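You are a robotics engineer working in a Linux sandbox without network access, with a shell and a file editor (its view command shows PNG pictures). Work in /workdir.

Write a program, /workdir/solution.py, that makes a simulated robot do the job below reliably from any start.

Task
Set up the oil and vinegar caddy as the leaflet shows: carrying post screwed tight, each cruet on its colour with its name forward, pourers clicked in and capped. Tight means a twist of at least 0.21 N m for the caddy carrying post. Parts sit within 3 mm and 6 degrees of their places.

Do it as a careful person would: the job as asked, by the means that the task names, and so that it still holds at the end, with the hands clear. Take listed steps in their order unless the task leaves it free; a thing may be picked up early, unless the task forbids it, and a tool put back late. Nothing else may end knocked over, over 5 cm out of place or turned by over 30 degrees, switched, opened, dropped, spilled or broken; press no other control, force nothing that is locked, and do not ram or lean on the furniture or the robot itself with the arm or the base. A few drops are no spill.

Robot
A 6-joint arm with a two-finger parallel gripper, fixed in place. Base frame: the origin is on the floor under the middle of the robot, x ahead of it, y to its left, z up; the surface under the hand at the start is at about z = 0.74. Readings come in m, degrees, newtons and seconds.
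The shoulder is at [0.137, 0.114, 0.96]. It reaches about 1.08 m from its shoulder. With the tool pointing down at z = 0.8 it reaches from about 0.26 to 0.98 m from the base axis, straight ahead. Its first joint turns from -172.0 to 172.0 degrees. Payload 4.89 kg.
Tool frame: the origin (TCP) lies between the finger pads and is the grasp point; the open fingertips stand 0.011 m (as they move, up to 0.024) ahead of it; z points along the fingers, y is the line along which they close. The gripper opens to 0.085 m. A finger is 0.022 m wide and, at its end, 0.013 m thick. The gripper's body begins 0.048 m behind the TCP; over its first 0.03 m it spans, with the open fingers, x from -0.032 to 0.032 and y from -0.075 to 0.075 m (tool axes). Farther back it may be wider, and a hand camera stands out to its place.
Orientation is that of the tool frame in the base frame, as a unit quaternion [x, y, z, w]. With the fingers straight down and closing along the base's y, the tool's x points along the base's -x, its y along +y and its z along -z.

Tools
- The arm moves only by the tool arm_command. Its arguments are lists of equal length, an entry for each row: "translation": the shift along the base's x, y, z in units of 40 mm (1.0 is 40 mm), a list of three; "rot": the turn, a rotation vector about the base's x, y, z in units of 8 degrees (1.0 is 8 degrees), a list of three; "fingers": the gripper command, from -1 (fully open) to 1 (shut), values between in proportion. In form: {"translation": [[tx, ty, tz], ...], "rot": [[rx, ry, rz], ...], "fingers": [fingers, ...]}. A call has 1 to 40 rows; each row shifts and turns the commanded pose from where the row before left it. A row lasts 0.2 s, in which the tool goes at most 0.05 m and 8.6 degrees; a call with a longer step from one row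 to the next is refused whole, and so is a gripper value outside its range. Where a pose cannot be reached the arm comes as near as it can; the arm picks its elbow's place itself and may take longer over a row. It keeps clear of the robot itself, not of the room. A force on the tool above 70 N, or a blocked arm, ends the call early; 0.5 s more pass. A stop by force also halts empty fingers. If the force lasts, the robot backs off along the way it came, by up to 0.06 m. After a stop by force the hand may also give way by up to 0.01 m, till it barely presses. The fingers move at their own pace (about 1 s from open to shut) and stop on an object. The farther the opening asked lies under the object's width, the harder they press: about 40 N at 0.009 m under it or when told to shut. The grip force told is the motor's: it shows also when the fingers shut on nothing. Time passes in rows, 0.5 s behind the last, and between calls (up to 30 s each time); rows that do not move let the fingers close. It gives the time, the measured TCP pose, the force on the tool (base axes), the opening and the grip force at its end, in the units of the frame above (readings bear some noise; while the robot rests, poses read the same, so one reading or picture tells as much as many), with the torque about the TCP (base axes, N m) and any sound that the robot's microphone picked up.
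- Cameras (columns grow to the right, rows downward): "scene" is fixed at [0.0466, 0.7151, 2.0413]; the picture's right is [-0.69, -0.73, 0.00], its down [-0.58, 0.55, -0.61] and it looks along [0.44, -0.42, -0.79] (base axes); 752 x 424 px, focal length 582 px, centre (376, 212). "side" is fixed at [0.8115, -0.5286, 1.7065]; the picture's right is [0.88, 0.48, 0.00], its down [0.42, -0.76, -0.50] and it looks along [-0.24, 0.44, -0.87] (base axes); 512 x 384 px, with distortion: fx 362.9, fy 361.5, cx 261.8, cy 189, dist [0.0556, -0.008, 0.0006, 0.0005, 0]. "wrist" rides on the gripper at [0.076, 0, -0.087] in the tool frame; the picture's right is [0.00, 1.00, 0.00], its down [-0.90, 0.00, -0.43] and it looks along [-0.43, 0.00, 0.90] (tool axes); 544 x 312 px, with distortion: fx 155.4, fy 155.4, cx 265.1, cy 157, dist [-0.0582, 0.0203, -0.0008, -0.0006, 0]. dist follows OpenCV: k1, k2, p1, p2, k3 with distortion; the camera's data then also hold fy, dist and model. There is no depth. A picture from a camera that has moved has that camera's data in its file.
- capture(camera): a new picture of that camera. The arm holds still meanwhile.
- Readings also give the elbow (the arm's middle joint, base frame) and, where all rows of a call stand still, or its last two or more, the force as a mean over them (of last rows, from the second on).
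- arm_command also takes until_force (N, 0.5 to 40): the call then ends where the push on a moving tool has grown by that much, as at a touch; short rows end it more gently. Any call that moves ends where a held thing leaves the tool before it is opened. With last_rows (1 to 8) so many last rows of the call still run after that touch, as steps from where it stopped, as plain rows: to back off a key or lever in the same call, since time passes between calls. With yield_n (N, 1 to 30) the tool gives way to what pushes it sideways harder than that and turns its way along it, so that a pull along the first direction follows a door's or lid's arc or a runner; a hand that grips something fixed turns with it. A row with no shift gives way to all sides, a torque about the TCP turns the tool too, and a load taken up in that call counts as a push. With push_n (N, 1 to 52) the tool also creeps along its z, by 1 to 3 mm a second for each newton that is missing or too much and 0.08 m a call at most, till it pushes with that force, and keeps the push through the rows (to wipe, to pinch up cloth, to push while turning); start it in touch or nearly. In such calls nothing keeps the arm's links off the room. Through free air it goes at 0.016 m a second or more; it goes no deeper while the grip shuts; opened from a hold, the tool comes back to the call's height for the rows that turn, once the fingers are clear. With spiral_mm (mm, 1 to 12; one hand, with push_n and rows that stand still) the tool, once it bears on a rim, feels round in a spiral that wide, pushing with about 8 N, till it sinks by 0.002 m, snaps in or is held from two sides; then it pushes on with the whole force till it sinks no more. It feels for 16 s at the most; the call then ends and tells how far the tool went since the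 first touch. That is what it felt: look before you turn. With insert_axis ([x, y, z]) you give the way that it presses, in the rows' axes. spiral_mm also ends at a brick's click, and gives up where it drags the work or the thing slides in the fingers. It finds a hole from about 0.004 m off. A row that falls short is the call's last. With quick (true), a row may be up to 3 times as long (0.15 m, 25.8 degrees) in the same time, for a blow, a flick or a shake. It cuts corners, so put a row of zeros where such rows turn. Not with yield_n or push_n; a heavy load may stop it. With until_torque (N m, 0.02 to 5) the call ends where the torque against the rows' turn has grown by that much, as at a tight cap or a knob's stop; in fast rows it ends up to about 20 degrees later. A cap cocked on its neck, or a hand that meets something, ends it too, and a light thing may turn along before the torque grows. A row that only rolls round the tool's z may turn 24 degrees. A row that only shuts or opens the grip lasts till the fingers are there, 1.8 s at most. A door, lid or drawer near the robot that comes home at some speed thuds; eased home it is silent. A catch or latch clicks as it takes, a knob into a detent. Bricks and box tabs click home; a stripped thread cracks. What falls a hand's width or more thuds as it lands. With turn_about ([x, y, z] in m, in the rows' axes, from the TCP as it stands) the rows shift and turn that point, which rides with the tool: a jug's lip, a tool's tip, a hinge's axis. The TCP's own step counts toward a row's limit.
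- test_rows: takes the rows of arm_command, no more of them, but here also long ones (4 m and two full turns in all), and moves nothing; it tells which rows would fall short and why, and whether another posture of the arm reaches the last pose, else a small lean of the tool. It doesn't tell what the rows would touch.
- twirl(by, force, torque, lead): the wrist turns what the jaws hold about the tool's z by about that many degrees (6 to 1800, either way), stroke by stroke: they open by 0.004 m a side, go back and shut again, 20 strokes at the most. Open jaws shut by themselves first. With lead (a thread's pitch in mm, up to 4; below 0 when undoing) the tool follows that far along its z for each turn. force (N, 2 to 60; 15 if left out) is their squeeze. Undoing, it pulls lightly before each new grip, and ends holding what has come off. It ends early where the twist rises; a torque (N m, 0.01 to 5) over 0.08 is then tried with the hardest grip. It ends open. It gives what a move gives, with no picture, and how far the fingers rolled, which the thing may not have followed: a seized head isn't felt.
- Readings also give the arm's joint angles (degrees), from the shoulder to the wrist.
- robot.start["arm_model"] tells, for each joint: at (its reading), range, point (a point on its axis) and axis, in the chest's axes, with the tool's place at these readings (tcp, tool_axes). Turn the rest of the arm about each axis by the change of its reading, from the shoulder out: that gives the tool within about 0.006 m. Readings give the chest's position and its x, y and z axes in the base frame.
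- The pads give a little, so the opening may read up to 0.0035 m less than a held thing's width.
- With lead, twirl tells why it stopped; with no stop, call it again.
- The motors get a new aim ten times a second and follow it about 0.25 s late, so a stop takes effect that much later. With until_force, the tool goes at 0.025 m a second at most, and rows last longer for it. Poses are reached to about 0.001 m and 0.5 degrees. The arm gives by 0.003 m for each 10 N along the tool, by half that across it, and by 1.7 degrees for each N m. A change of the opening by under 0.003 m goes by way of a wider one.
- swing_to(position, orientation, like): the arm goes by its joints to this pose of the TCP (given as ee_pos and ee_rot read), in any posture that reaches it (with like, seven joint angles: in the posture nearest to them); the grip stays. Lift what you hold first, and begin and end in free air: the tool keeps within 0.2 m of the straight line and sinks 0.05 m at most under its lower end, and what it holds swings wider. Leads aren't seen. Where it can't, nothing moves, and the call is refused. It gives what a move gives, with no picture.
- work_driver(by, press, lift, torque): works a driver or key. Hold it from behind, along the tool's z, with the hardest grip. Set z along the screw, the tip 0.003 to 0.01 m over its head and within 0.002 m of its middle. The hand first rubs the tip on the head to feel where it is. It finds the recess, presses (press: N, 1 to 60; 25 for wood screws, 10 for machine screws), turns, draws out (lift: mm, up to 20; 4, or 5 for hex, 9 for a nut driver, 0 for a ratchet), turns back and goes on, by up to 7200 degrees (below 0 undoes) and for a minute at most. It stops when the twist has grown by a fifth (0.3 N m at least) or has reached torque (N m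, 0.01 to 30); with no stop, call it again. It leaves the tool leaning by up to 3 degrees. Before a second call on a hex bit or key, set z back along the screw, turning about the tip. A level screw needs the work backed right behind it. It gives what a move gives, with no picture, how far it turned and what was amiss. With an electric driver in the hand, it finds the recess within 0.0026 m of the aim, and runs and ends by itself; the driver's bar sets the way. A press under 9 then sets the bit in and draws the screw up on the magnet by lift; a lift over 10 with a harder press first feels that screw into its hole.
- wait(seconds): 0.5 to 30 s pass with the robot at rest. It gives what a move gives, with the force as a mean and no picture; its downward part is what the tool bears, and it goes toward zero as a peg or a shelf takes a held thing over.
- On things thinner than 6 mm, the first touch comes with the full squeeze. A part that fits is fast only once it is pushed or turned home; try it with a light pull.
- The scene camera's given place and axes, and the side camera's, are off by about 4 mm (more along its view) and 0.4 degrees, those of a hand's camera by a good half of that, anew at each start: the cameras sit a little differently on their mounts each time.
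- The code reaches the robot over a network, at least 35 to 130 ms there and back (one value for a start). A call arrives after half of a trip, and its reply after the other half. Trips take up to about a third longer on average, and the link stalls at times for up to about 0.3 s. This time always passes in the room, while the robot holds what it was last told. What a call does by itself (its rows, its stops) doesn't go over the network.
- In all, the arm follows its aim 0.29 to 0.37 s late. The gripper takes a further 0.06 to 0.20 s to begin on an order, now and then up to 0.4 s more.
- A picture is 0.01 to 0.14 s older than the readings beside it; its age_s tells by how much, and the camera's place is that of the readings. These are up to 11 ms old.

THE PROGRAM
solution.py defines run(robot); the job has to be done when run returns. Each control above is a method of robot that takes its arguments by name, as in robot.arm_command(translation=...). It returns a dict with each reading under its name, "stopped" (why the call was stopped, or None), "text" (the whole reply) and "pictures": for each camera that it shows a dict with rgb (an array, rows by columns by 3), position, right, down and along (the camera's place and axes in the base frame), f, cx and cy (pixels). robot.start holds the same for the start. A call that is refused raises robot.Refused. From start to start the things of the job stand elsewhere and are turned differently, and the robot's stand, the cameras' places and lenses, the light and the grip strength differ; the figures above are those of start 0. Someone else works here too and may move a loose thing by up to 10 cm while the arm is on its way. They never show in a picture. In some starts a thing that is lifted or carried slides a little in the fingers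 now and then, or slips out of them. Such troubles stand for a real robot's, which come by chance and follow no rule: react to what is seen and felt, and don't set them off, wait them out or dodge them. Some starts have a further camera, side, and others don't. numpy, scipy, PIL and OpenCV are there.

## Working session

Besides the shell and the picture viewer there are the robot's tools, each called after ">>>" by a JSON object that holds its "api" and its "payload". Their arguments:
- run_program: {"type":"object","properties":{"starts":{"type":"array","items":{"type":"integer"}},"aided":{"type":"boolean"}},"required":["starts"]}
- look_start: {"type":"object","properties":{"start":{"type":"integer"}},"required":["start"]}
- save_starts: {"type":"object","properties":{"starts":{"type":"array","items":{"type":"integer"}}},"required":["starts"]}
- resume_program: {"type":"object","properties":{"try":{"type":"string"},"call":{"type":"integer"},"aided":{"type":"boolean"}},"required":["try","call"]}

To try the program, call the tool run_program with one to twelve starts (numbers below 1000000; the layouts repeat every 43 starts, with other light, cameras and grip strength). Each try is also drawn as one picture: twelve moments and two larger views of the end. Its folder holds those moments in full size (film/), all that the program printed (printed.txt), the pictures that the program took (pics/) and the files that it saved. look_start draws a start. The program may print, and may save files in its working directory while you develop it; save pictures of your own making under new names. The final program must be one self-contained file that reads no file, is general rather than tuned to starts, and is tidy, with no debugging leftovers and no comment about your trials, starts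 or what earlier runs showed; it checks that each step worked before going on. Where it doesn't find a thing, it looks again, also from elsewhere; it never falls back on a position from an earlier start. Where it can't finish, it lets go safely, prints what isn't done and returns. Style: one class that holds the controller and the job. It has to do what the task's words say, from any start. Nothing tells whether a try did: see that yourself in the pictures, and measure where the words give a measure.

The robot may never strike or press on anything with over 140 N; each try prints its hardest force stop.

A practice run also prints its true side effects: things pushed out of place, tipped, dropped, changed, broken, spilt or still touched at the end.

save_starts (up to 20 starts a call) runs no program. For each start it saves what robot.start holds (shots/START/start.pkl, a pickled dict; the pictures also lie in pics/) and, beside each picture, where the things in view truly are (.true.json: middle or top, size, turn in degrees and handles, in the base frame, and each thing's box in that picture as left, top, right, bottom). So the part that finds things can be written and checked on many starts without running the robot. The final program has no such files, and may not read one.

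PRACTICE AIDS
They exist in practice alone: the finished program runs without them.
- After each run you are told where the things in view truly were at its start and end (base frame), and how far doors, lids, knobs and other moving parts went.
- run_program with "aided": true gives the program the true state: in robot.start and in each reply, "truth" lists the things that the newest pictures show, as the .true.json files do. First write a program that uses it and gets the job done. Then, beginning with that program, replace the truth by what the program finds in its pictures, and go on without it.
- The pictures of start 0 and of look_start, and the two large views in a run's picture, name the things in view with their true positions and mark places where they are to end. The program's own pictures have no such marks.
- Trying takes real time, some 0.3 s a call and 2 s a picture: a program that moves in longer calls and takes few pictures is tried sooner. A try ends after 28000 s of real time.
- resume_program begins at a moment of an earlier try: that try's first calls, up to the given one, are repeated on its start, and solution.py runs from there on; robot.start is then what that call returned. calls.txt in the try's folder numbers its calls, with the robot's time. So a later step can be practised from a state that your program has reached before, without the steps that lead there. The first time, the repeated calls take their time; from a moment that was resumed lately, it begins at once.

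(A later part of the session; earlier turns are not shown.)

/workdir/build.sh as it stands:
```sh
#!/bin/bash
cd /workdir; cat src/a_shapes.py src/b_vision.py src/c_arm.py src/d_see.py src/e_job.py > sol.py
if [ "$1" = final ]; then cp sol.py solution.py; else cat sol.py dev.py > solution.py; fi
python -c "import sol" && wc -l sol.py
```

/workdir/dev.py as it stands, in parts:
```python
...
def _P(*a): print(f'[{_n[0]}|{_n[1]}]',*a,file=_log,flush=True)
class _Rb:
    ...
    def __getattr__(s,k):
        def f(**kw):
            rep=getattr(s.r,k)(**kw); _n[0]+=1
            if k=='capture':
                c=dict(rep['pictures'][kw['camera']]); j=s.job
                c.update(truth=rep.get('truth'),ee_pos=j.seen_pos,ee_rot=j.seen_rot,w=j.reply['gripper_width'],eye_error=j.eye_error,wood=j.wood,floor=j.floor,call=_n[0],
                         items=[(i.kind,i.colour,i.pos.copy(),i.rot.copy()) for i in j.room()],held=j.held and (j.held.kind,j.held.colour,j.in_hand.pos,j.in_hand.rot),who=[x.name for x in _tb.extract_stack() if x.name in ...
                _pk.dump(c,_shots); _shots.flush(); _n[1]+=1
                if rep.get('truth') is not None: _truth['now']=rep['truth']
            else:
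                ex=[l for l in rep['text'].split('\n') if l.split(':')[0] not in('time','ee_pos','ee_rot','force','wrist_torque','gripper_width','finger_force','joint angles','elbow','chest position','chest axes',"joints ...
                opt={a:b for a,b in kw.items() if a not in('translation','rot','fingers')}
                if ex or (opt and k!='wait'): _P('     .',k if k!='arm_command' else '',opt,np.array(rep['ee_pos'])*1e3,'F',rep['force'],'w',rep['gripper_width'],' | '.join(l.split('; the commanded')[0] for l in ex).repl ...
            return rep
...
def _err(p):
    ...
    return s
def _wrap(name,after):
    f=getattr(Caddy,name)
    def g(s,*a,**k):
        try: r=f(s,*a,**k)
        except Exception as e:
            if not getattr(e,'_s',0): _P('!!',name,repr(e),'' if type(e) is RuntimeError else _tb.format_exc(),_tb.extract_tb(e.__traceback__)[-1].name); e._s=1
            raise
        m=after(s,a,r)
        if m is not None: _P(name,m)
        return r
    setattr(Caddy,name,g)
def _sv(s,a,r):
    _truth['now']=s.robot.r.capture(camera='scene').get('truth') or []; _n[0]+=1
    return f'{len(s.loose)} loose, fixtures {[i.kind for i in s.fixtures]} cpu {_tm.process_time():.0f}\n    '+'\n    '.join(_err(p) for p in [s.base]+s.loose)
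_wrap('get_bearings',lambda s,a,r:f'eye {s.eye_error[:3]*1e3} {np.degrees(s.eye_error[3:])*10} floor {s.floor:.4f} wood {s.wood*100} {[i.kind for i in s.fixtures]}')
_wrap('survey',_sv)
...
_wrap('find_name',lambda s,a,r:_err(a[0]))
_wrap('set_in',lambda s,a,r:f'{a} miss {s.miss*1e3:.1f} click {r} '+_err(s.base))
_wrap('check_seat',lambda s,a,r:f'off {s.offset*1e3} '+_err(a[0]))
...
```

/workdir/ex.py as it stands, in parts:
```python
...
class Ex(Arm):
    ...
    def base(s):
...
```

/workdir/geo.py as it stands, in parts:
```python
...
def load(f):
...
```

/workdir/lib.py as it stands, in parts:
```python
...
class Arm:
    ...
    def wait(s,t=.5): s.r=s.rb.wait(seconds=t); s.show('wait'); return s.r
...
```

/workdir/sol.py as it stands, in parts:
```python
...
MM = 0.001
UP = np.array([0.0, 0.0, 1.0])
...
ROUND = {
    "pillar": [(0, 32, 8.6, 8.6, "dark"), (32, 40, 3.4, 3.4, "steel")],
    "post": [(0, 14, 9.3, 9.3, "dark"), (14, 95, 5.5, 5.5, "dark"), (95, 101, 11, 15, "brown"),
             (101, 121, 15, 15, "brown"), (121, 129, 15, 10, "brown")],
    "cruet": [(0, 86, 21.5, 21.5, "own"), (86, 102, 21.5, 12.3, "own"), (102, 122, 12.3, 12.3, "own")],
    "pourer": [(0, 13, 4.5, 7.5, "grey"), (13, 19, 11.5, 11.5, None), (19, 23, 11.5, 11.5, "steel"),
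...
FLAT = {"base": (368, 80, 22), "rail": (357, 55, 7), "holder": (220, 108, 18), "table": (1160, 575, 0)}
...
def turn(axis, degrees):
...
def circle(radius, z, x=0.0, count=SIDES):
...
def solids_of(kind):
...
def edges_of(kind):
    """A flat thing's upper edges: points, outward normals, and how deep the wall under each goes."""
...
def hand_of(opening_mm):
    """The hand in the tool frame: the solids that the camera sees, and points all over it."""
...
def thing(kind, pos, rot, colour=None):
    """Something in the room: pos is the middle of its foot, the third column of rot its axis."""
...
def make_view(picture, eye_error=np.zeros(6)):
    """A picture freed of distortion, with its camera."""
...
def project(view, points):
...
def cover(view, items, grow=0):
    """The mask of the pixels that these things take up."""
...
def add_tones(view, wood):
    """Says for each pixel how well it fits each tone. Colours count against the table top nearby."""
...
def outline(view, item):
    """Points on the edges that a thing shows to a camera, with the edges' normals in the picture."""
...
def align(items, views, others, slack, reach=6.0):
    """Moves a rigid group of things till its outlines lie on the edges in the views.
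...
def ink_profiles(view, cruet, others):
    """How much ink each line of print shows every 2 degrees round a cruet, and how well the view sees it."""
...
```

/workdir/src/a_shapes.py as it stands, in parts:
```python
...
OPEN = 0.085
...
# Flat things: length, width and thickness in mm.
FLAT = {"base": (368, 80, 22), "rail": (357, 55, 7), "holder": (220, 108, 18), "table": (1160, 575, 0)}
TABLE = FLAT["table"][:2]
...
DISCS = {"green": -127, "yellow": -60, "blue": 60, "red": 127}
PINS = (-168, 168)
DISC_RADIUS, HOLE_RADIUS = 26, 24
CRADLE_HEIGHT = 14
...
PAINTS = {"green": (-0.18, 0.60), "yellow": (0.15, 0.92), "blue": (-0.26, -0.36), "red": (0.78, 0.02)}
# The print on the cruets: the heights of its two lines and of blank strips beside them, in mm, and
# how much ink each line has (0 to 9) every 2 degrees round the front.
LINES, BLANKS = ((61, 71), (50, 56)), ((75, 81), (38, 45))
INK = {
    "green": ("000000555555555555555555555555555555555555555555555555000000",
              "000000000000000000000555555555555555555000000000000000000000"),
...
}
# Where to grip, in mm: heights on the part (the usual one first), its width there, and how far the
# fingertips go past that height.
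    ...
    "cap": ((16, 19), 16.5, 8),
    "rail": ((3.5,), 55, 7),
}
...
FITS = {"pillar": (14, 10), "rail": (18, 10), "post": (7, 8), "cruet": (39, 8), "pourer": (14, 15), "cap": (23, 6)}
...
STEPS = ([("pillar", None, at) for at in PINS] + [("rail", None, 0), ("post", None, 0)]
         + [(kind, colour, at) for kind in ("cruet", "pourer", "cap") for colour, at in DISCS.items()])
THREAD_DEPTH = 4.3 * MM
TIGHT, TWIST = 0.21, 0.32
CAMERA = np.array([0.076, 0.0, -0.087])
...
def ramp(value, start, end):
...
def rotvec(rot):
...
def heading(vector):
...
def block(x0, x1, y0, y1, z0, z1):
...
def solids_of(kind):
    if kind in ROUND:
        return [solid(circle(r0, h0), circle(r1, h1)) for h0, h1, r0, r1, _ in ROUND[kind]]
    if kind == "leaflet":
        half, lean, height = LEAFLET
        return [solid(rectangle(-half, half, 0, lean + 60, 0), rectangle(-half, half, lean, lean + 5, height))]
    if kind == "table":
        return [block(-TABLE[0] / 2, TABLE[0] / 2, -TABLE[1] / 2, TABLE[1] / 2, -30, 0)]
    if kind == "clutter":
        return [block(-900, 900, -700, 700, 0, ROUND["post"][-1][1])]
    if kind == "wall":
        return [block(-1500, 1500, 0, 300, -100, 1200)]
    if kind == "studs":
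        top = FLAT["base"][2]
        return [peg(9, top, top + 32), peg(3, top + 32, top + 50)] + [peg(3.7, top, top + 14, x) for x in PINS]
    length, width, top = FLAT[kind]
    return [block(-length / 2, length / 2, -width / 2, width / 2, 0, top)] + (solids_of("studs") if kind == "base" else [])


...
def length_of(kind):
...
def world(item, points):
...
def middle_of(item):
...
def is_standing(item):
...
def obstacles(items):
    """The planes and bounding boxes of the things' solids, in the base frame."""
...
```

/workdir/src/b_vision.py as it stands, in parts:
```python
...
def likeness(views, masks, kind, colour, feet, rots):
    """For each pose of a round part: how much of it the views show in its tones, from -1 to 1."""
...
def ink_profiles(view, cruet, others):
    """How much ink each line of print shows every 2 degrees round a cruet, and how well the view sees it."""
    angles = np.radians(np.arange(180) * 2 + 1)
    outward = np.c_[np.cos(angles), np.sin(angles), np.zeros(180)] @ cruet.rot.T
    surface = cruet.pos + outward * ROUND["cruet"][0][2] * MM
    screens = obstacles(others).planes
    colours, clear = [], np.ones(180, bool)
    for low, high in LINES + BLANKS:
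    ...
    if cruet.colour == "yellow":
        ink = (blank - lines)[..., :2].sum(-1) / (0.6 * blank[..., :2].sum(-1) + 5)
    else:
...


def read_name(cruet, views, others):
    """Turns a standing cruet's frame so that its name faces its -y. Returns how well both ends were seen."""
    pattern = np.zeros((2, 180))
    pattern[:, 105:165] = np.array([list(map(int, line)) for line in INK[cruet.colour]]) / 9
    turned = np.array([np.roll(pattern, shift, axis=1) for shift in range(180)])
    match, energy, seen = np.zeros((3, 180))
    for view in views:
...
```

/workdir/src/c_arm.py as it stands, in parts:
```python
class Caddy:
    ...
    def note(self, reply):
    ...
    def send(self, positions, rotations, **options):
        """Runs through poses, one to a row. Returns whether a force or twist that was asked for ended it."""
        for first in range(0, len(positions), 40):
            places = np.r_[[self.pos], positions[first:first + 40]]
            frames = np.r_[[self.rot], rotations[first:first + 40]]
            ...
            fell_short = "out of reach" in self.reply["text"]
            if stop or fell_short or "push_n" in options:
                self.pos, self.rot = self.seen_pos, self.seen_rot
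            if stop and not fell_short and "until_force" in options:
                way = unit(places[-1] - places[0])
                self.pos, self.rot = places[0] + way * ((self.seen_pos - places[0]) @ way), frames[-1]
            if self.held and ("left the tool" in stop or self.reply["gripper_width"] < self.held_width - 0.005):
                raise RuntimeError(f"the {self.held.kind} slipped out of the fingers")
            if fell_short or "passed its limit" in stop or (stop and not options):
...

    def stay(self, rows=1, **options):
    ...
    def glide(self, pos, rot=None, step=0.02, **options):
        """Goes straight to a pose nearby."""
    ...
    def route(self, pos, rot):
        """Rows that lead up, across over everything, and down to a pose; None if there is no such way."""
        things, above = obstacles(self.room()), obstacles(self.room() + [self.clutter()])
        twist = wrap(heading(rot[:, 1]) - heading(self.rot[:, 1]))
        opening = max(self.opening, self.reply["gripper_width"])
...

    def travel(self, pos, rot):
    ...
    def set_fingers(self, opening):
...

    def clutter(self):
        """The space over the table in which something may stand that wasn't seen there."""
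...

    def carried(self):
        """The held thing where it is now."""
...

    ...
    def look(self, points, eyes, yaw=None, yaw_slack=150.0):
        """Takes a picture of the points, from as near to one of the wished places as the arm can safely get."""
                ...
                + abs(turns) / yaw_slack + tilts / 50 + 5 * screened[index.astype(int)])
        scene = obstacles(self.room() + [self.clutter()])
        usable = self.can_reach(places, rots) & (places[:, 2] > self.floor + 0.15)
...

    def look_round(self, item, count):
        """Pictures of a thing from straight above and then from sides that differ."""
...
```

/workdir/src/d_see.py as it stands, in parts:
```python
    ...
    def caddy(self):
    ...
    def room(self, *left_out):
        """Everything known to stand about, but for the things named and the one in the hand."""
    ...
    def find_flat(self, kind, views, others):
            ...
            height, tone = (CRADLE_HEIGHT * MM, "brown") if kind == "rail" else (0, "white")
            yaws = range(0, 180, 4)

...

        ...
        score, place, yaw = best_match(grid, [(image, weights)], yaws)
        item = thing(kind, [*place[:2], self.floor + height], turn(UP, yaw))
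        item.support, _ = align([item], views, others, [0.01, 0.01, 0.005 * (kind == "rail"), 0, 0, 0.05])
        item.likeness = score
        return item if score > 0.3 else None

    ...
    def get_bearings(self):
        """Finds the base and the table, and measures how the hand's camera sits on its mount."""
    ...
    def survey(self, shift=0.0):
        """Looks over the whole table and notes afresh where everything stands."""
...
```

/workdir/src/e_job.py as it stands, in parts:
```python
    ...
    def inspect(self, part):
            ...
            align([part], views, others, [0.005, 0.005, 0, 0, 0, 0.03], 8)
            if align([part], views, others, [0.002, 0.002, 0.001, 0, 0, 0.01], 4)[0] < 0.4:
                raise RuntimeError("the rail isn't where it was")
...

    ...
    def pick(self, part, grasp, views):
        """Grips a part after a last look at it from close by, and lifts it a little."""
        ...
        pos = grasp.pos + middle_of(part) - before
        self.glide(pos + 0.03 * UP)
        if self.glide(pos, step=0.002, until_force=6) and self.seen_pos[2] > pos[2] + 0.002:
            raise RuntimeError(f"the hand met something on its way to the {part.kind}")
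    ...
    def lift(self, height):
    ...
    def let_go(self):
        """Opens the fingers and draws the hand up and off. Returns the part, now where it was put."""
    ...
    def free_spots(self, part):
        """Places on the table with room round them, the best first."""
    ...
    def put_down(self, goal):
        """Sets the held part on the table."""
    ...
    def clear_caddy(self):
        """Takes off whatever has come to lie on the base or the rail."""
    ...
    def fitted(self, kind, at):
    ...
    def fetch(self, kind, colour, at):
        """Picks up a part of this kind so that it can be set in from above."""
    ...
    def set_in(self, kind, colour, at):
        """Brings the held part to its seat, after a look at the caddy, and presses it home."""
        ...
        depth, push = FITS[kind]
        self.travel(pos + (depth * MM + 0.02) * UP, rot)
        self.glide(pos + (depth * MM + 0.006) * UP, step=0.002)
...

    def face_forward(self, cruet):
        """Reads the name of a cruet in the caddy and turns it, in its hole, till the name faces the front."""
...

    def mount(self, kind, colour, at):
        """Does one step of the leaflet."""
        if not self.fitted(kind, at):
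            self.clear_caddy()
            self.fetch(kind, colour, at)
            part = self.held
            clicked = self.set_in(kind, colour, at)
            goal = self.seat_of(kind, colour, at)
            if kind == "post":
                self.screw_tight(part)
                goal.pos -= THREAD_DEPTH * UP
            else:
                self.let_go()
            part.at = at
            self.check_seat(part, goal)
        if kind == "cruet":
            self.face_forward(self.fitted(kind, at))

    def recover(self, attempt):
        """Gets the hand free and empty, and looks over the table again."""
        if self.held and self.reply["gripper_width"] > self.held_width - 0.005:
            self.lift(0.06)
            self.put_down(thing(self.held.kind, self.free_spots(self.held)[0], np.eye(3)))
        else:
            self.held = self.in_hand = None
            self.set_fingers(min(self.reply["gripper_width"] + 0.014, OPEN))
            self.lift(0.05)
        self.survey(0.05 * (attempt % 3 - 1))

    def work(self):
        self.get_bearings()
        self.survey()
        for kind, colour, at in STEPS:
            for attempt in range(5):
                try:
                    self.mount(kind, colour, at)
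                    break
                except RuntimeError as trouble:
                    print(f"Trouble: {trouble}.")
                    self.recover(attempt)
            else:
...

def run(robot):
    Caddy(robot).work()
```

```bash
cd /workdir && cat > rd.py <<'E'
import pickle,numpy as np,sol
from sol import *
np.set_printoptions(precision=2,suppress=True,linewidth=220)
def shots(run):
    f=open(f'runs/{run}/shots.pk','rb')
    while True:
        try: yield pickle.load(f)
        except EOFError: return
def view_of(c,eye=None,wood=None):
    v=make_view(c,c['eye_error'] if eye is None else eye)
    hand=SimpleNamespace(solids=hand_of(round(c['w']/MM))[0],pos=c['ee_pos'],rot=c['ee_rot'])
    v.free&=~cover(v,[hand],3)
    w=c['wood'] if wood is None else wood
    if w is not None: add_tones(v,w)
    return v
def items_of(c): return [thing(k,p,r,col) for k,col,p,r in c['items']]
def truth_of(c,name): return [t for t in c['truth'] or [] if name in t['name']]
def draw(v,items,scale=2):
    im=cv2.resize(v.rgb,None,fx=scale,fy=scale,interpolation=cv2.INTER_CUBIC)
    for it in items:
        if it.kind in('wall',): continue
        p,_=outline(v,it)
        if len(p):
            for u in project(v,p):
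                if abs(u).max()<2000: cv2.circle(im,tuple(np.int32((u+.5)*scale-.5)),0,(0,255,0) if it.kind in ROUND else (255,0,255),-1)
    return im
E
cat > t17.py <<'E'
from rd import *
S=[c for i,c in enumerate(shots('015_start0')) if i<75]
for i in (42,43,44,70,71): print(i,S[i]['who'],S[i]['position'])
for dims,hole in (((357,55,7),24),((360,58,7),24),((359,57,7),24),((358,56,7),24),((360,58,7),23.5),((360,58,7),24.5),((360,58,7),25),((360,58,7),23)):
    sol.FLAT['rail']=dims; sol.HOLE_RADIUS=hole; sol.edges_of.cache_clear(); sol.solids_of.cache_clear()
    out=[]
    for ids in ((42,43),(42,43,44),range(9,30),(70,71)):
        V=[view_of(S[i]) for i in ids]
        r=thing('rail',[.7333,.2075,.7535],turn(UP,89.2)) if ids[0]!=70 else thing('rail',[.5415,.1235,.794],turn(UP,89.2))
        for k in range(2): s=align([r],V,[],[.003,.003,.004,0,0,.02],4)[0]
        out.append(f'{r.pos*1e3} {s:.2f}')
    print(dims,hole,*out)
E
python t17.py
```

```text
42 ['work', 'mount', 'fetch', 'inspect', 'look', 'snap'] [0.73 0.28 0.98]
43 ['work', 'mount', 'fetch', 'inspect', 'look', 'snap'] [0.63 0.14 0.98]
44 ['work', 'mount', 'fetch', 'pick', 'snap'] [0.73 0.13 0.9 ]
70 ['work', 'mount', 'check_seat', 'look', 'snap'] [0.54 0.12 0.99]
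71 ['work', 'mount', 'check_seat', 'look', 'snap'] [0.39 0.12 0.99]
(357, 55, 7) 24 [733.17 207.38 756.15] 0.68 [733.06 207.27 756.35] 0.65 [733.38 207.55 756.47] 0.65 [542.07 124.36 794.71] 0.58
(360, 58, 7) 24 [733.46 207.36 755.28] 0.74 [733.28 207.3  755.29] 0.73 [733.67 207.57 756.2 ] 0.60 [541.89 124.32 794.23] 0.63
(359, 57, 7) 24 [733.33 207.37 755.62] 0.75 [733.16 207.28 755.72] 0.76 [733.53 207.56 756.29] 0.63 [541.88 124.32 794.45] 0.59
(358, 56, 7) 24 [733.23 207.37 755.92] 0.74 [733.08 207.27 756.1 ] 0.72 [733.42 207.56 756.41] 0.65 [541.94 124.34 794.61] 0.55
(360, 58, 7) 23.5 [733.39 207.42 755.26] 0.78 [733.23 207.39 755.21] 0.80 [733.7  207.59 755.8 ] 0.61 [541.62 124.31 794.2 ] 0.71
(360, 58, 7) 24.5 [733.49 207.34 755.36] 0.67 [733.3  207.21 755.41] 0.62 [733.54 207.6  756.64] 0.57 [542.16 124.29 794.35] 0.49
(360, 58, 7) 25 [733.52 207.27 755.38] 0.54 [733.3  207.06 755.51] 0.53 [733.36 207.75 757.08] 0.54 [542.57 124.21 794.31] 0.41
(360, 58, 7) 23 [733.33 207.39 755.25] 0.77 [733.18 207.4  755.13] 0.78 [733.69 207.58 755.49] 0.62 [541.41 124.22 794.2 ] 0.77
```

```bash
cd /workdir && sed -i 's/"rail": (357, 55, 7)/"rail": (360, 58, 7)/; s/DISC_RADIUS, HOLE_RADIUS = 26, 24/DISC_RADIUS, HOLE_RADIUS = 26, 23.3/; s/"rail": ((3.5,), 55, 7)/"rail": ((3.5,), 58, 7)/' src/a_shapes.py && ./build.sh && cat > t18.py <<'E'
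from rd import *
import sys
acc={c:[np.zeros((2,180)),np.zeros(180)] for c in DISCS}; per={c:[] for c in DISCS}
for run in sys.argv[1:]:
    a={c:[np.zeros((2,180)),np.zeros(180)] for c in DISCS}
    for c in shots(run):
        if not c['eye_error'].any() or c['held']: continue
        items=items_of(c); v=None
        for it in items:
            if it.kind=='cruet' and is_standing(it) and np.linalg.norm(c['position']-it.pos)<.36:
                T=truth_of(c,it.colour+' cruet')
                if not T or np.linalg.norm(T[0]['centre']-middle_of(it))>.003: continue
                v=v or view_of(c); it.rot=turn(UP,T[0]['yaw'])
                ink,w=ink_profiles(v,it,[o for o in items if o is not it])
                a[it.colour][0]+=ink*w**2; a[it.colour][1]+=w**2
    for k in a:
        per[k].append(np.where(a[k][1]>.02,a[k][0]/(a[k][1]+1e-9),-.2)); acc[k][0]+=a[k][0]; acc[k][1]+=a[k][1]
rows=[]
for k in acc:
    m=acc[k][0]/(acc[k][1]+1e-9)
    print(f'    "{k}": (', *[ '"'+''.join(str(int(x)) for x in np.clip(np.round(l[105:165]*9/m[0,115:155].mean()*.55),0,9))+'",' for l in m], f'# {m[0,115:155].mean():.2f} minw {acc[k][1][105:165].min():.2f}')
    for line in (0,1): rows+= [p[line] for p in per[k]]+[m[line],np.ones(180)*1]
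im=np.uint8(np.clip((np.array(rows)+.2)/1.0,0,1)*255)
cv2.imwrite('v/a.png',cv2.resize(im,None,fx=5,fy=max(2,700//len(rows)),interpolation=cv2.INTER_NEAREST))
E
python t18.py 015_start0
```

```text
1476 sol.py
    "green": ( "000111345544334555555555432334555445567776655677765321000000", "000011000000000000011233344444444555555432100001111000000000", # 0.57 minw 0.31
    "yellow": ( "000023567665566665666667777665443455554444444443332222110000", "000000000000000000124666667666787778875210000000000000000000", # 0.17 minw 0.00
    "blue": ( "000000123466666556666643356654345655445555444554433221000000", "000000000000012233344444344333334444433333322111000010000000", # 0.72 minw 0.00
    "red": ( "001123455555555544443334455555556555666556666666665544321100", "000000000000122333444444444444555555555555542110000000000000", # 0.43 minw 0.03
```

View /workdir/v/a.png

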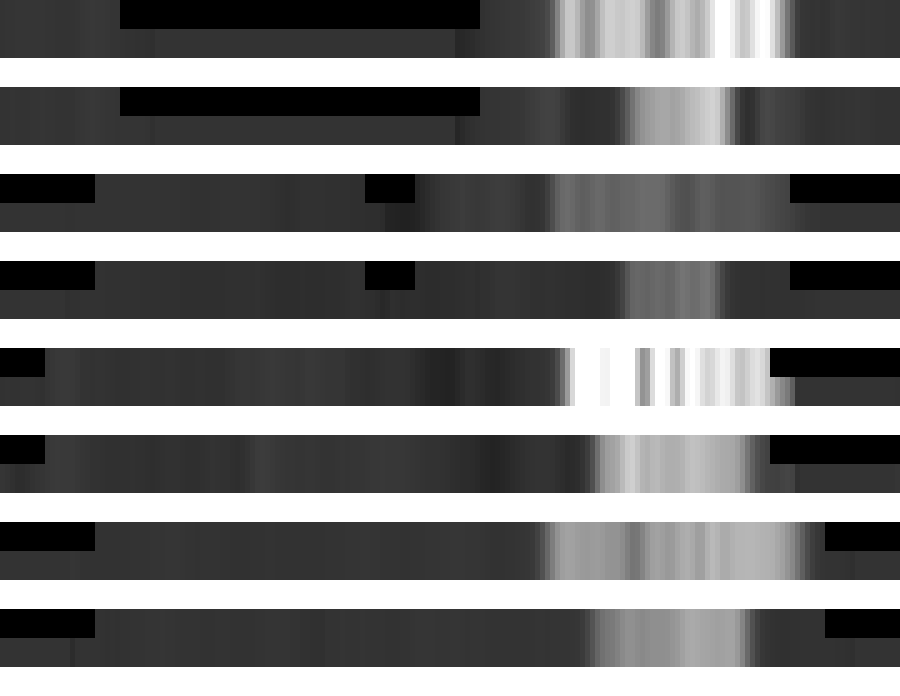

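```bash
cd /workdir && python - <<'E'
def sub(p,a,b,n=1):
    s=open(p).read(); assert s.count(a)>=1,(p,a); open(p,'w').write(s.replace(a,b) if n==0 else s.replace(a,b,n))
def cut(p,a,b,new):
    s=open(p).read(); i=s.index(a); j=s.index(b,i) if b else len(s); open(p,'w').write(s[:i]+new+s[j:])
A,B,C,D,E='src/a_shapes.py','src/b_vision.py','src/c_arm.py','src/d_see.py','src/e_job.py'
cut(A,'# The print on the cruets','# Where to grip','''# The print on the cruets: the heights of its two lines and of blank strips beside them, in mm, and
# how many degrees each line runs to either side of the front.
LINES, BLANKS = ((61, 71), (50, 56)), ((75, 81), (38, 45))
SPANS = {"green": (46, 19), "yellow": (47, 19), "blue": (44, 32), "red": (51, 32)}
''')
cut(A,'    if kind == "clutter":','    if kind == "wall":','''    if kind == "clutter":
        return [block(-900, 900, -700, 700, -200, 0)]
    if kind == "stack":
        length, width, _ = FLAT["base"]
        return [block(-length / 2, length / 2, -width / 2, width / 2, 0, CADDY_HEIGHT / MM)]
''')
sub(A,'THREAD_DEPTH = 4.3 * MM\n','THREAD_DEPTH, CADDY_HEIGHT = 4.3 * MM, 195 * MM\n')
sub(B,'(0.6 * blank[..., :2].sum(-1) + 5)','(0.22 * blank[..., :2].sum(-1) + 5)')
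cut(B,'    pattern = np.zeros((2, 180))','    turned = ','''    aside = abs(np.arange(180) * 2 + 1 - 270)
    pattern = np.array([0.55 * ramp(aside, span + 3, span - 3) for span in SPANS[cruet.colour]])
''')
sub(C,'''            if stop or fell_short or "push_n" in options:
                self.pos, self.rot = self.seen_pos, self.seen_rot
''','''            if stop or fell_short or "push_n" in options:
                self.pos, self.rot = self.seen_pos, self.seen_rot
            elif shifts.any():
                trust = 0.7 if abs(shifts).max() < 0.0035 else 0.4
                self.pos = self.pos + trust * (self.seen_pos - self.pos)
                self.rot = turn(rotvec(self.seen_rot @ self.rot.T), 0.4) @ self.rot
''')
sub(C,'''        """Runs through poses, one to a row. Returns whether a force or twist that was asked for ended it."""''',
'''        """Runs through poses, one to a row. Returns whether a force or twist that was asked for ended it.

        self.pos and self.rot estimate the arm's aim; they lean toward the readings, as the rows drift."""''')
sub(C,'''        things, above = obstacles(self.room()), obstacles(self.room() + [self.clutter()])
''','''        things, above = obstacles(self.room()), obstacles(self.room() + self.clutter(self.fitted("rail", 0)))
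''')
cut(C,'    def clutter(self):','    def carried','''    def clutter(self, tall=False):
        """The space over the table and the base in which something may stand that wasn't seen there."""
        top = self.floor + (CADDY_HEIGHT if tall else length_of("post"))
        stacks = [thing("stack", self.base.pos, self.base.rot)] if self.fitted("rail", 0) else []
        return [thing("clutter", [0.7, 0, top], turn(UP, 90))] + stacks

''')
sub(C,'scene = obstacles(self.room() + [self.clutter()])','scene = obstacles(self.room() + self.clutter())')
sub(D,'''        item = thing(kind, [*place[:2], self.floor + height], turn(UP, yaw))
        item.support, _ = align([item], views, others, [0.01, 0.01, 0.005 * (kind == "rail"), 0, 0, 0.05])
''','''        item = thing(kind, [*place[:2], self.floor + height], turn(UP, yaw))
        item.support, _ = align([item], views, others, [0.01, 0.01, 0, 0, 0, 0.05])
''')
sub(D,'yaws = range(0, 180, 4)','yaws = heading(self.table.rot[:, 0]) + np.arange(-90, 90, 4)')
sub(E,'[0.002, 0.002, 0.001, 0, 0, 0.01], 4)[0] < 0.4','[0.002, 0.002, 0.0002, 0, 0, 0.01], 4)[0] < 0.4')
sub(E,'''        self.glide(pos + 0.03 * UP)
        if self.glide(pos, step=0.002, until_force=6)''','''        self.glide(pos + 0.04 * UP, grasp.rot, 0.012)
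        self.glide(pos + 0.03 * UP, grasp.rot, 0.0025)
        if self.glide(pos, grasp.rot, 0.002, until_force=6)''')
cut(E,'        self.travel(pos + (depth * MM + 0.02) * UP, rot)','    def face_forward','''        self.travel(pos + (depth * MM + 0.025) * UP, rot)
        self.glide(pos + (depth * MM + 0.011) * UP, rot, 0.002)
        self.glide(pos + (depth * MM + 0.007) * UP, rot, 0.001)
        if not self.glide(pos - 0.006 * UP, rot, 0.001, until_force=4):
            raise RuntimeError(f"the {kind} met nothing at its seat")
        clicked = "snap" in self.reply["text"]
        for _ in range(2):
            if self.seen_pos[2] > pos[2] + 0.0035:
                self.stay(3, push_n=push, spiral_mm=4)
                clicked |= "snap" in self.reply["text"]
        if kind in ("pillar", "rail", "pourer"):
            self.stay(4, push_n=push)
            clicked |= "snap" in self.reply["text"]
        self.miss = self.seen_pos[2] - pos[2]
        if self.miss > 0.004 and not clicked:
            raise RuntimeError(f"the {kind} doesn't go in")
        part = self.held
        part.at, part.fast = at, clicked or kind not in ("post", "pourer")
        self.loose.remove(part)
        self.mounted.append(part)
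        if kind == "post":
            self.screw_tight(part)
        else:
            self.let_go()
        part.pos, part.rot = goal.pos - (kind == "post") * THREAD_DEPTH * UP, turn(UP, heading(part.rot[:, 0]))

    def check_seat(self, part):
        """Looks whether a part of the caddy sits at its seat; if not, it no longer counts to the caddy."""
        seat, others = part.pos.copy(), self.room(part)
        if part.kind == "rail":
            ends = world(part, np.outer([-0.17, 0, 0.17], [1, 0, 0]))
            ahead = self.table.rot[:, 1]
            views = [self.look(ends, part.pos + 0.2 * UP - back * ahead, heading(ahead)) for back in (0.0, 0.15)]
            part.support, _ = align([part], views, others, [0.002, 0.002, 0.002, 0, 0.01, 0.01])
            sits = part.support > 0.4
        else:
            views = self.look_round(part, 2)
            part.support, _ = align([part], views, others, [0.002, 0.002, 0.002, 0, 0, 0])
            part.likeness = likeness(views, [view.free for view in views], part.kind, part.colour, part.pos[None],
                                     part.rot[None])[0]
            sits = part.support > 0.25
        self.offset = part.pos - seat
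        if not sits or np.linalg.norm(self.offset) > 0.0055:
            self.mounted.remove(part)
            raise RuntimeError(f"the {part.kind} doesn't sit in its place")
        part.pos[2] = seat[2]
        return views

    def screw_tight(self, post):
        """Runs the post in the fingers down its thread, then feels that it takes the twist asked for."""
        self.held = self.in_hand = None
        post.rot = np.eye(3)
        for _ in range(4):
            self.note(self.robot.twirl(by=1800, force=15, torque=TWIST, lead=1.0))
            self.pos, self.rot, self.opening = self.seen_pos, self.seen_rot, self.reply["gripper_width"]
            post.fast = "twist" in (self.reply["stopped"] or "") and self.twist_taken() > TIGHT + 0.03
            if post.fast:
                break
        self.lift(0.045)
        self.opening = OPEN

    def twist_taken(self):
        """Grips the post and turns on in small steps. Returns the twist that it bears at rest, in N m."""
        opening, twist = self.opening, 0.0
        self.set_fingers(0.0)
        self.stay(2)
        for _ in range(16):
            self.send([self.pos] * 2, [turn(UP, -0.4) @ self.rot] * 2)
            twists = [self.reply["wrist_torque"][2]]
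            while len(twists) < 4 and np.mean(twists) > TIGHT:
                twists.append(self.robot.wait(seconds=0.5)["wrist_torque"][2])
            twist = np.mean(twists)
            if twist > TIGHT + 0.06:
                break
        self.set_fingers(opening)
        self.twist = twist
        return twist

    def make_fast(self, part, views):
        """Grips a post or pourer that sits loose at its seat, and screws or presses it home."""
        grasps = self.grasps(part, [0])
        if not grasps:
            raise RuntimeError(f"there is no room to grip the {part.kind}")
        seat = part.pos.copy()
        self.pick(part, grasps[0], views)
        if part.kind == "post":
            self.screw_tight(part)
        else:
            self.stay(5, push_n=2 * FITS["pourer"][1])
            part.fast = "snap" in self.reply["text"] or self.holds_on()
            self.let_go()
        part.pos, part.rot = seat, np.eye(3)
        if not part.fast:
            raise RuntimeError(f"the {part.kind} doesn't get fast")

    def holds_on(self):
        """Whether a light pull at the held pourer takes up the weight of its cruet."""
        start, pulls = self.pos, []
        for height in (0.008, 0.03):
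            self.glide(start + height * UP, step=0.001)
            self.note(self.robot.wait(seconds=2))
            pulls.append(self.reply["force"][2])
        self.glide(start - 0.004 * UP, step=0.001, until_force=6)
        return np.mean(pulls) < -0.8

''')
cut(E,'    def mount(self','def run(robot)','''    def mount(self, kind, colour, at):
        """Does one step of the leaflet, or what is left of it."""
        if not self.fitted(kind, at):
            self.clear_caddy()
            self.fetch(kind, colour, at)
            self.set_in(kind, colour, at)
        part = self.fitted(kind, at)
        views = self.check_seat(part)
        if not part.fast:
            self.make_fast(part, views)
            self.check_seat(part)
        if kind == "cruet":
            self.face_forward(part)

    def recover(self, attempt):
        """Gets the hand free and empty, and looks over the table again."""
        if self.held and self.reply["gripper_width"] > self.held_width - 0.005:
            self.lift(0.06)
            self.put_down(thing(self.held.kind, self.free_spots(self.held)[0], np.eye(3)))
        else:
            self.held = self.in_hand = None
            self.set_fingers(min(self.reply["gripper_width"] + 0.014, OPEN))
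            self.lift(0.05)
        self.survey(0.05 * (attempt % 3 - 1))

    def work(self):
        self.get_bearings()
        self.survey()
        for kind, colour, at in STEPS:
            for attempt in range(3):
                try:
                    self.mount(kind, colour, at)
                    break
                except RuntimeError as trouble:
                    print(f"Trouble: {trouble}.")
                    self.recover(attempt)
            else:
                print("not done")
                return


''')
sub('dev.py',"f'{a} miss {s.miss*1e3:.1f} click {r} '+_err(s.base))","f'{a} miss {s.miss*1e3:.1f} fast {s.mounted[-1].fast} '+_err(s.base))")
sub('dev.py',"if rep.get('truth') is not None: _truth['now']=rep['truth']","""if rep.get('truth') is not None:
                    _truth['now']=rep['truth']
                    if j.held: _P('   held',_err(j.carried()))""")
sub('dev.py',"""'\\n    '.join(_err(p) for p in [s.base]+s.loose)""","""'\\n    '.join(e for p in [s.base]+s.loose for e in [_err(p)] if _odd(p))""")
sub('dev.py',"def _wrap(name,after):","""def _odd(p):
    T=[t for t in _truth.get('now',[]) if t['name'].split()[-1]==p.kind]
    m=middle_of(p)+(p.kind=='base')*.036*UP+(p.kind=='rail')*.0035*UP
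    return not T or not is_standing(p) or min(np.linalg.norm(t['centre']-m) for t in T)>.0025
def _wrap(name,after):""")
E
./build.sh
```

```text
1508 sol.py
```

>>> {"api": "run_program", "payload": {"starts": [0,1,3,4], "aided": true}}

```text
start 0: the program ran to its end; ended at 1096 s after 449 calls; force stops 0; side effects: none; picture: runs/017_start0/film.png
truly, at the start (base frame, m): cruet caddy base middle [0.544, 0.123, 0.776], turned 89.0 degrees; black caddy pillar middle [0.587, -0.096, 0.76], turned -129.0 degrees; black caddy pillar middle [0.818, -0.177, 0.76], turned -151.0 degrees; caddy guard rail middle [0.734, 0.207, 0.757], turned -91.0 degrees; green cruet middle [0.728, 0.55, 0.801], turned -105.0 degrees; white dust cap middle [0.529, -0.128, 0.754], turned -2.0 degrees; yellow cruet middle [0.545, 0.456, 0.801], turned 4.0 degrees; white dust cap middle [0.91, -0.321, 0.754], turned -85.0 degrees; blue cruet middle [0.647, 0.506, 0.801], turned 22.0 degrees; white dust cap middle [0.511, -0.248, 0.754], turned -173.0 degrees; red cruet middle [0.658, 0.349, 0.801], turned -5.0 degrees; white dust cap middle [0.689, -0.021, 0.754], turned 61.0 degrees; caddy carrying post middle [0.774, -0.234, 0.804], turned 161.0 degrees; steel pourer middle [0.569, -0.347, 0.764], turned -150.0 degrees; steel pourer middle [0.882, -0.232, 0.764], turned 109.0 degrees; steel pourer middle [0.65, -0.341, 0.764], turned -171.0 degrees
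truly, at the end (base frame, m): cruet caddy base middle [0.544, 0.121, 0.776], turned 89.0 degrees; black caddy pillar middle [0.542, -0.047, 0.782], turned -110.0 degrees; black caddy pillar middle [0.547, 0.289, 0.782], turned -52.0 degrees; caddy guard rail middle [0.545, 0.121, 0.798], turned 89.0 degrees; green cruet middle [0.541, -0.005, 0.823], turned 89.0 degrees; white dust cap middle [0.529, -0.128, 0.754], turned -2.0 degrees; yellow cruet middle [0.545, 0.456, 0.801], turned 4.0 degrees; white dust cap middle [0.91, -0.321, 0.754], turned -85.0 degrees; blue cruet middle [0.647, 0.506, 0.801], turned 22.0 degrees; white dust cap middle [0.511, -0.248, 0.754], turned -173.0 degrees; red cruet middle [0.658, 0.349, 0.801], turned -5.0 degrees; white dust cap middle [0.689, -0.021, 0.754], turned 61.0 degrees; caddy carrying post middle [0.544, 0.121, 0.866], turned 156.0 degrees; steel pourer middle [0.569, -0.347, 0.764], turned -150.0 degrees; steel pourer middle [0.882, -0.232, 0.764], turned 109.0 degrees; steel pourer middle [0.65, -0.341, 0.764], turned -171.0 degrees
Trouble: the cruet's name doesn't come to face the front.
Trouble: the cruet's name doesn't come to face the front.
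Trouble: the cruet's name doesn't come to face the front.
not done

start 1: the program ran to its end; ended at 397 s after 212 calls; force stops 0; side effects: none; picture: runs/017_start1/film.png
truly, at the start (base frame, m): cruet caddy base middle [0.69, 0.105, 0.776], turned -91.0 degrees; black caddy pillar middle [0.634, -0.137, 0.76], turned -120.0 degrees; black caddy pillar middle [0.762, 0.092, 0.76], turned 111.0 degrees; caddy guard rail middle [0.836, 0.09, 0.757], turned -90.0 degrees; green cruet middle [0.787, 0.32, 0.801], turned 148.0 degrees; white dust cap middle [0.767, -0.022, 0.754], turned 174.0 degrees; yellow cruet middle [0.6, 0.161, 0.801], turned 150.0 degrees; white dust cap middle [0.659, -0.227, 0.754], turned 32.0 degrees; blue cruet middle [0.84, 0.403, 0.801], turned -105.0 degrees; white dust cap middle [0.583, -0.126, 0.754], turned -179.0 degrees; red cruet middle [0.684, 0.42, 0.801], turned -128.0 degrees; white dust cap middle [0.714, -0.387, 0.754], turned -176.0 degrees; caddy carrying post middle [0.695, -0.153, 0.804], turned 138.0 degrees; steel pourer middle [0.97, -0.194, 0.764], turned 103.0 degrees; steel pourer middle [0.731, -0.437, 0.764], turned -61.0 degrees; steel pourer middle [0.643, -0.325, 0.764], turned -175.0 degrees
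truly, at the end (base frame, m): cruet caddy base middle [0.69, 0.105, 0.776], turned -91.0 degrees; black caddy pillar middle [0.634, -0.137, 0.76], turned -120.0 degrees; black caddy pillar middle [0.762, 0.092, 0.76], turned 111.0 degrees; caddy guard rail middle [0.836, 0.09, 0.757], turned -90.0 degrees; green cruet middle [0.787, 0.32, 0.801], turned 148.0 degrees; white dust cap middle [0.767, -0.022, 0.754], turned 174.0 degrees; yellow cruet middle [0.6, 0.161, 0.801], turned 150.0 degrees; white dust cap middle [0.659, -0.227, 0.754], turned 32.0 degrees; blue cruet middle [0.84, 0.403, 0.801], turned -105.0 degrees; white dust cap middle [0.583, -0.126, 0.754], turned -179.0 degrees; red cruet middle [0.684, 0.42, 0.801], turned -128.0 degrees; white dust cap middle [0.714, -0.387, 0.754], turned -176.0 degrees; caddy carrying post middle [0.695, -0.153, 0.804], turned 138.0 degrees; steel pourer middle [0.97, -0.194, 0.764], turned 103.0 degrees; steel pourer middle [0.731, -0.437, 0.764], turned -61.0 degrees; steel pourer middle [0.643, -0.325, 0.764], turned -175.0 degrees
Trouble: the pillar isn't where it was.
Trouble: the pillar isn't where it was.
Trouble: the pillar isn't where it was.
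not done

start 3: the program ran to its end; ended at 1223 s after 548 calls; force stops 0; side effects: none; picture: runs/017_start3/film.png
truly, at the start (base frame, m): cruet caddy base middle [0.645, 0.022, 0.776], turned -87.0 degrees; black caddy pillar middle [0.822, -0.11, 0.76], turned -49.0 degrees; black caddy pillar middle [0.558, -0.213, 0.76], turned 74.0 degrees; caddy guard rail middle [0.757, 0.01, 0.757], turned -90.0 degrees; green cruet middle [0.806, 0.322, 0.801], turned 153.0 degrees; white dust cap middle [0.62, -0.228, 0.754], turned 118.0 degrees; yellow cruet middle [0.577, 0.361, 0.801], turned -97.0 degrees; white dust cap middle [0.55, -0.16, 0.754], turned -19.0 degrees; blue cruet middle [0.682, 0.308, 0.801], turned 80.0 degrees; white dust cap middle [0.975, -0.197, 0.754], turned 80.0 degrees; red cruet middle [0.886, 0.446, 0.801], turned 139.0 degrees; white dust cap middle [0.604, -0.313, 0.754], turned 4.0 degrees; caddy carrying post middle [0.766, -0.459, 0.804], turned 57.0 degrees; steel pourer middle [0.883, -0.412, 0.764], turned -118.0 degrees; steel pourer middle [0.634, -0.467, 0.764], turned -149.0 degrees; steel pourer middle [0.629, -0.273, 0.764], turned -71.0 degrees
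truly, at the end (base frame, m): cruet caddy base middle [0.645, 0.022, 0.776], turned -87.0 degrees; black caddy pillar middle [0.637, 0.19, 0.782], turned -48.0 degrees; black caddy pillar middle [0.653, -0.146, 0.782], turned 57.0 degrees; caddy guard rail middle [0.645, 0.023, 0.798], turned -88.0 degrees; green cruet middle [0.638, 0.147, 0.823], turned -85.0 degrees; white dust cap middle [0.62, -0.228, 0.754], turned 118.0 degrees; yellow cruet middle [0.577, 0.361, 0.801], turned -97.0 degrees; white dust cap middle [0.55, -0.16, 0.754], turned -19.0 degrees; blue cruet middle [0.682, 0.308, 0.801], turned 80.0 degrees; white dust cap middle [0.975, -0.197, 0.754], turned 80.0 degrees; red cruet middle [0.886, 0.446, 0.801], turned 139.0 degrees; white dust cap middle [0.604, -0.313, 0.754], turned 4.0 degrees; caddy carrying post middle [0.645, 0.022, 0.866], turned 18.0 degrees; steel pourer middle [0.883, -0.412, 0.764], turned -118.0 degrees; steel pourer middle [0.634, -0.467, 0.764], turned -149.0 degrees; steel pourer middle [0.629, -0.273, 0.764], turned -71.0 degrees
Trouble: the cruet's name doesn't come to face the front.
Trouble: the cruet's name doesn't come to face the front.
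Trouble: the cruet's name doesn't come to face the front.
not done

start 4: the program ran to its end; ended at 401 s after 183 calls; force stops 0; side effects: none; picture: runs/017_start4/film.png
truly, at the start (base frame, m): cruet caddy base middle [0.513, 0.036, 0.776], turned 82.0 degrees; black caddy pillar middle [0.851, -0.261, 0.76], turned -9.0 degrees; black caddy pillar middle [0.536, -0.302, 0.76], turned 3.0 degrees; caddy guard rail middle [0.662, 0.07, 0.757], turned -86.0 degrees; green cruet middle [0.669, 0.339, 0.801], turned 97.0 degrees; white dust cap middle [0.734, -0.083, 0.754], turned -109.0 degrees; yellow cruet middle [0.525, 0.36, 0.801], turned -106.0 degrees; white dust cap middle [0.454, -0.233, 0.754], turned 61.0 degrees; blue cruet middle [0.603, 0.434, 0.801], turned 54.0 degrees; white dust cap middle [0.463, -0.417, 0.754], turned -106.0 degrees; red cruet middle [0.482, 0.472, 0.801], turned 39.0 degrees; white dust cap middle [0.62, -0.147, 0.754], turned -44.0 degrees; caddy carrying post middle [0.749, -0.438, 0.753], turned -95.0 degrees; steel pourer middle [0.749, 0.017, 0.764], turned 31.0 degrees; steel pourer middle [0.547, -0.21, 0.764], turned 138.0 degrees; steel pourer middle [0.482, -0.282, 0.764], turned 96.0 degrees
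truly, at the end (base frame, m): cruet caddy base middle [0.511, 0.037, 0.776], turned 81.0 degrees; black caddy pillar middle [0.536, 0.203, 0.782], turned 62.0 degrees; black caddy pillar middle [0.485, -0.129, 0.782], turned -23.0 degrees; caddy guard rail middle [0.51, 0.036, 0.798], turned 81.0 degrees; green cruet middle [0.669, 0.339, 0.801], turned 97.0 degrees; white dust cap middle [0.734, -0.083, 0.754], turned -109.0 degrees; yellow cruet middle [0.525, 0.36, 0.801], turned -106.0 degrees; white dust cap middle [0.454, -0.233, 0.754], turned 61.0 degrees; blue cruet middle [0.603, 0.434, 0.801], turned 54.0 degrees; white dust cap middle [0.463, -0.417, 0.754], turned -106.0 degrees; red cruet middle [0.482, 0.472, 0.801], turned 39.0 degrees; white dust cap middle [0.62, -0.147, 0.754], turned -44.0 degrees; caddy carrying post middle [0.749, -0.438, 0.753], turned -95.0 degrees; steel pourer middle [0.749, 0.017, 0.764], turned 31.0 degrees; steel pourer middle [0.547, -0.21, 0.764], turned 138.0 degrees; steel pourer middle [0.482, -0.282, 0.764], turned 96.0 degrees
FATAL ValueError('The truth value of an array with more than one element is ambiguous. Use a.any() or a.all()')
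```

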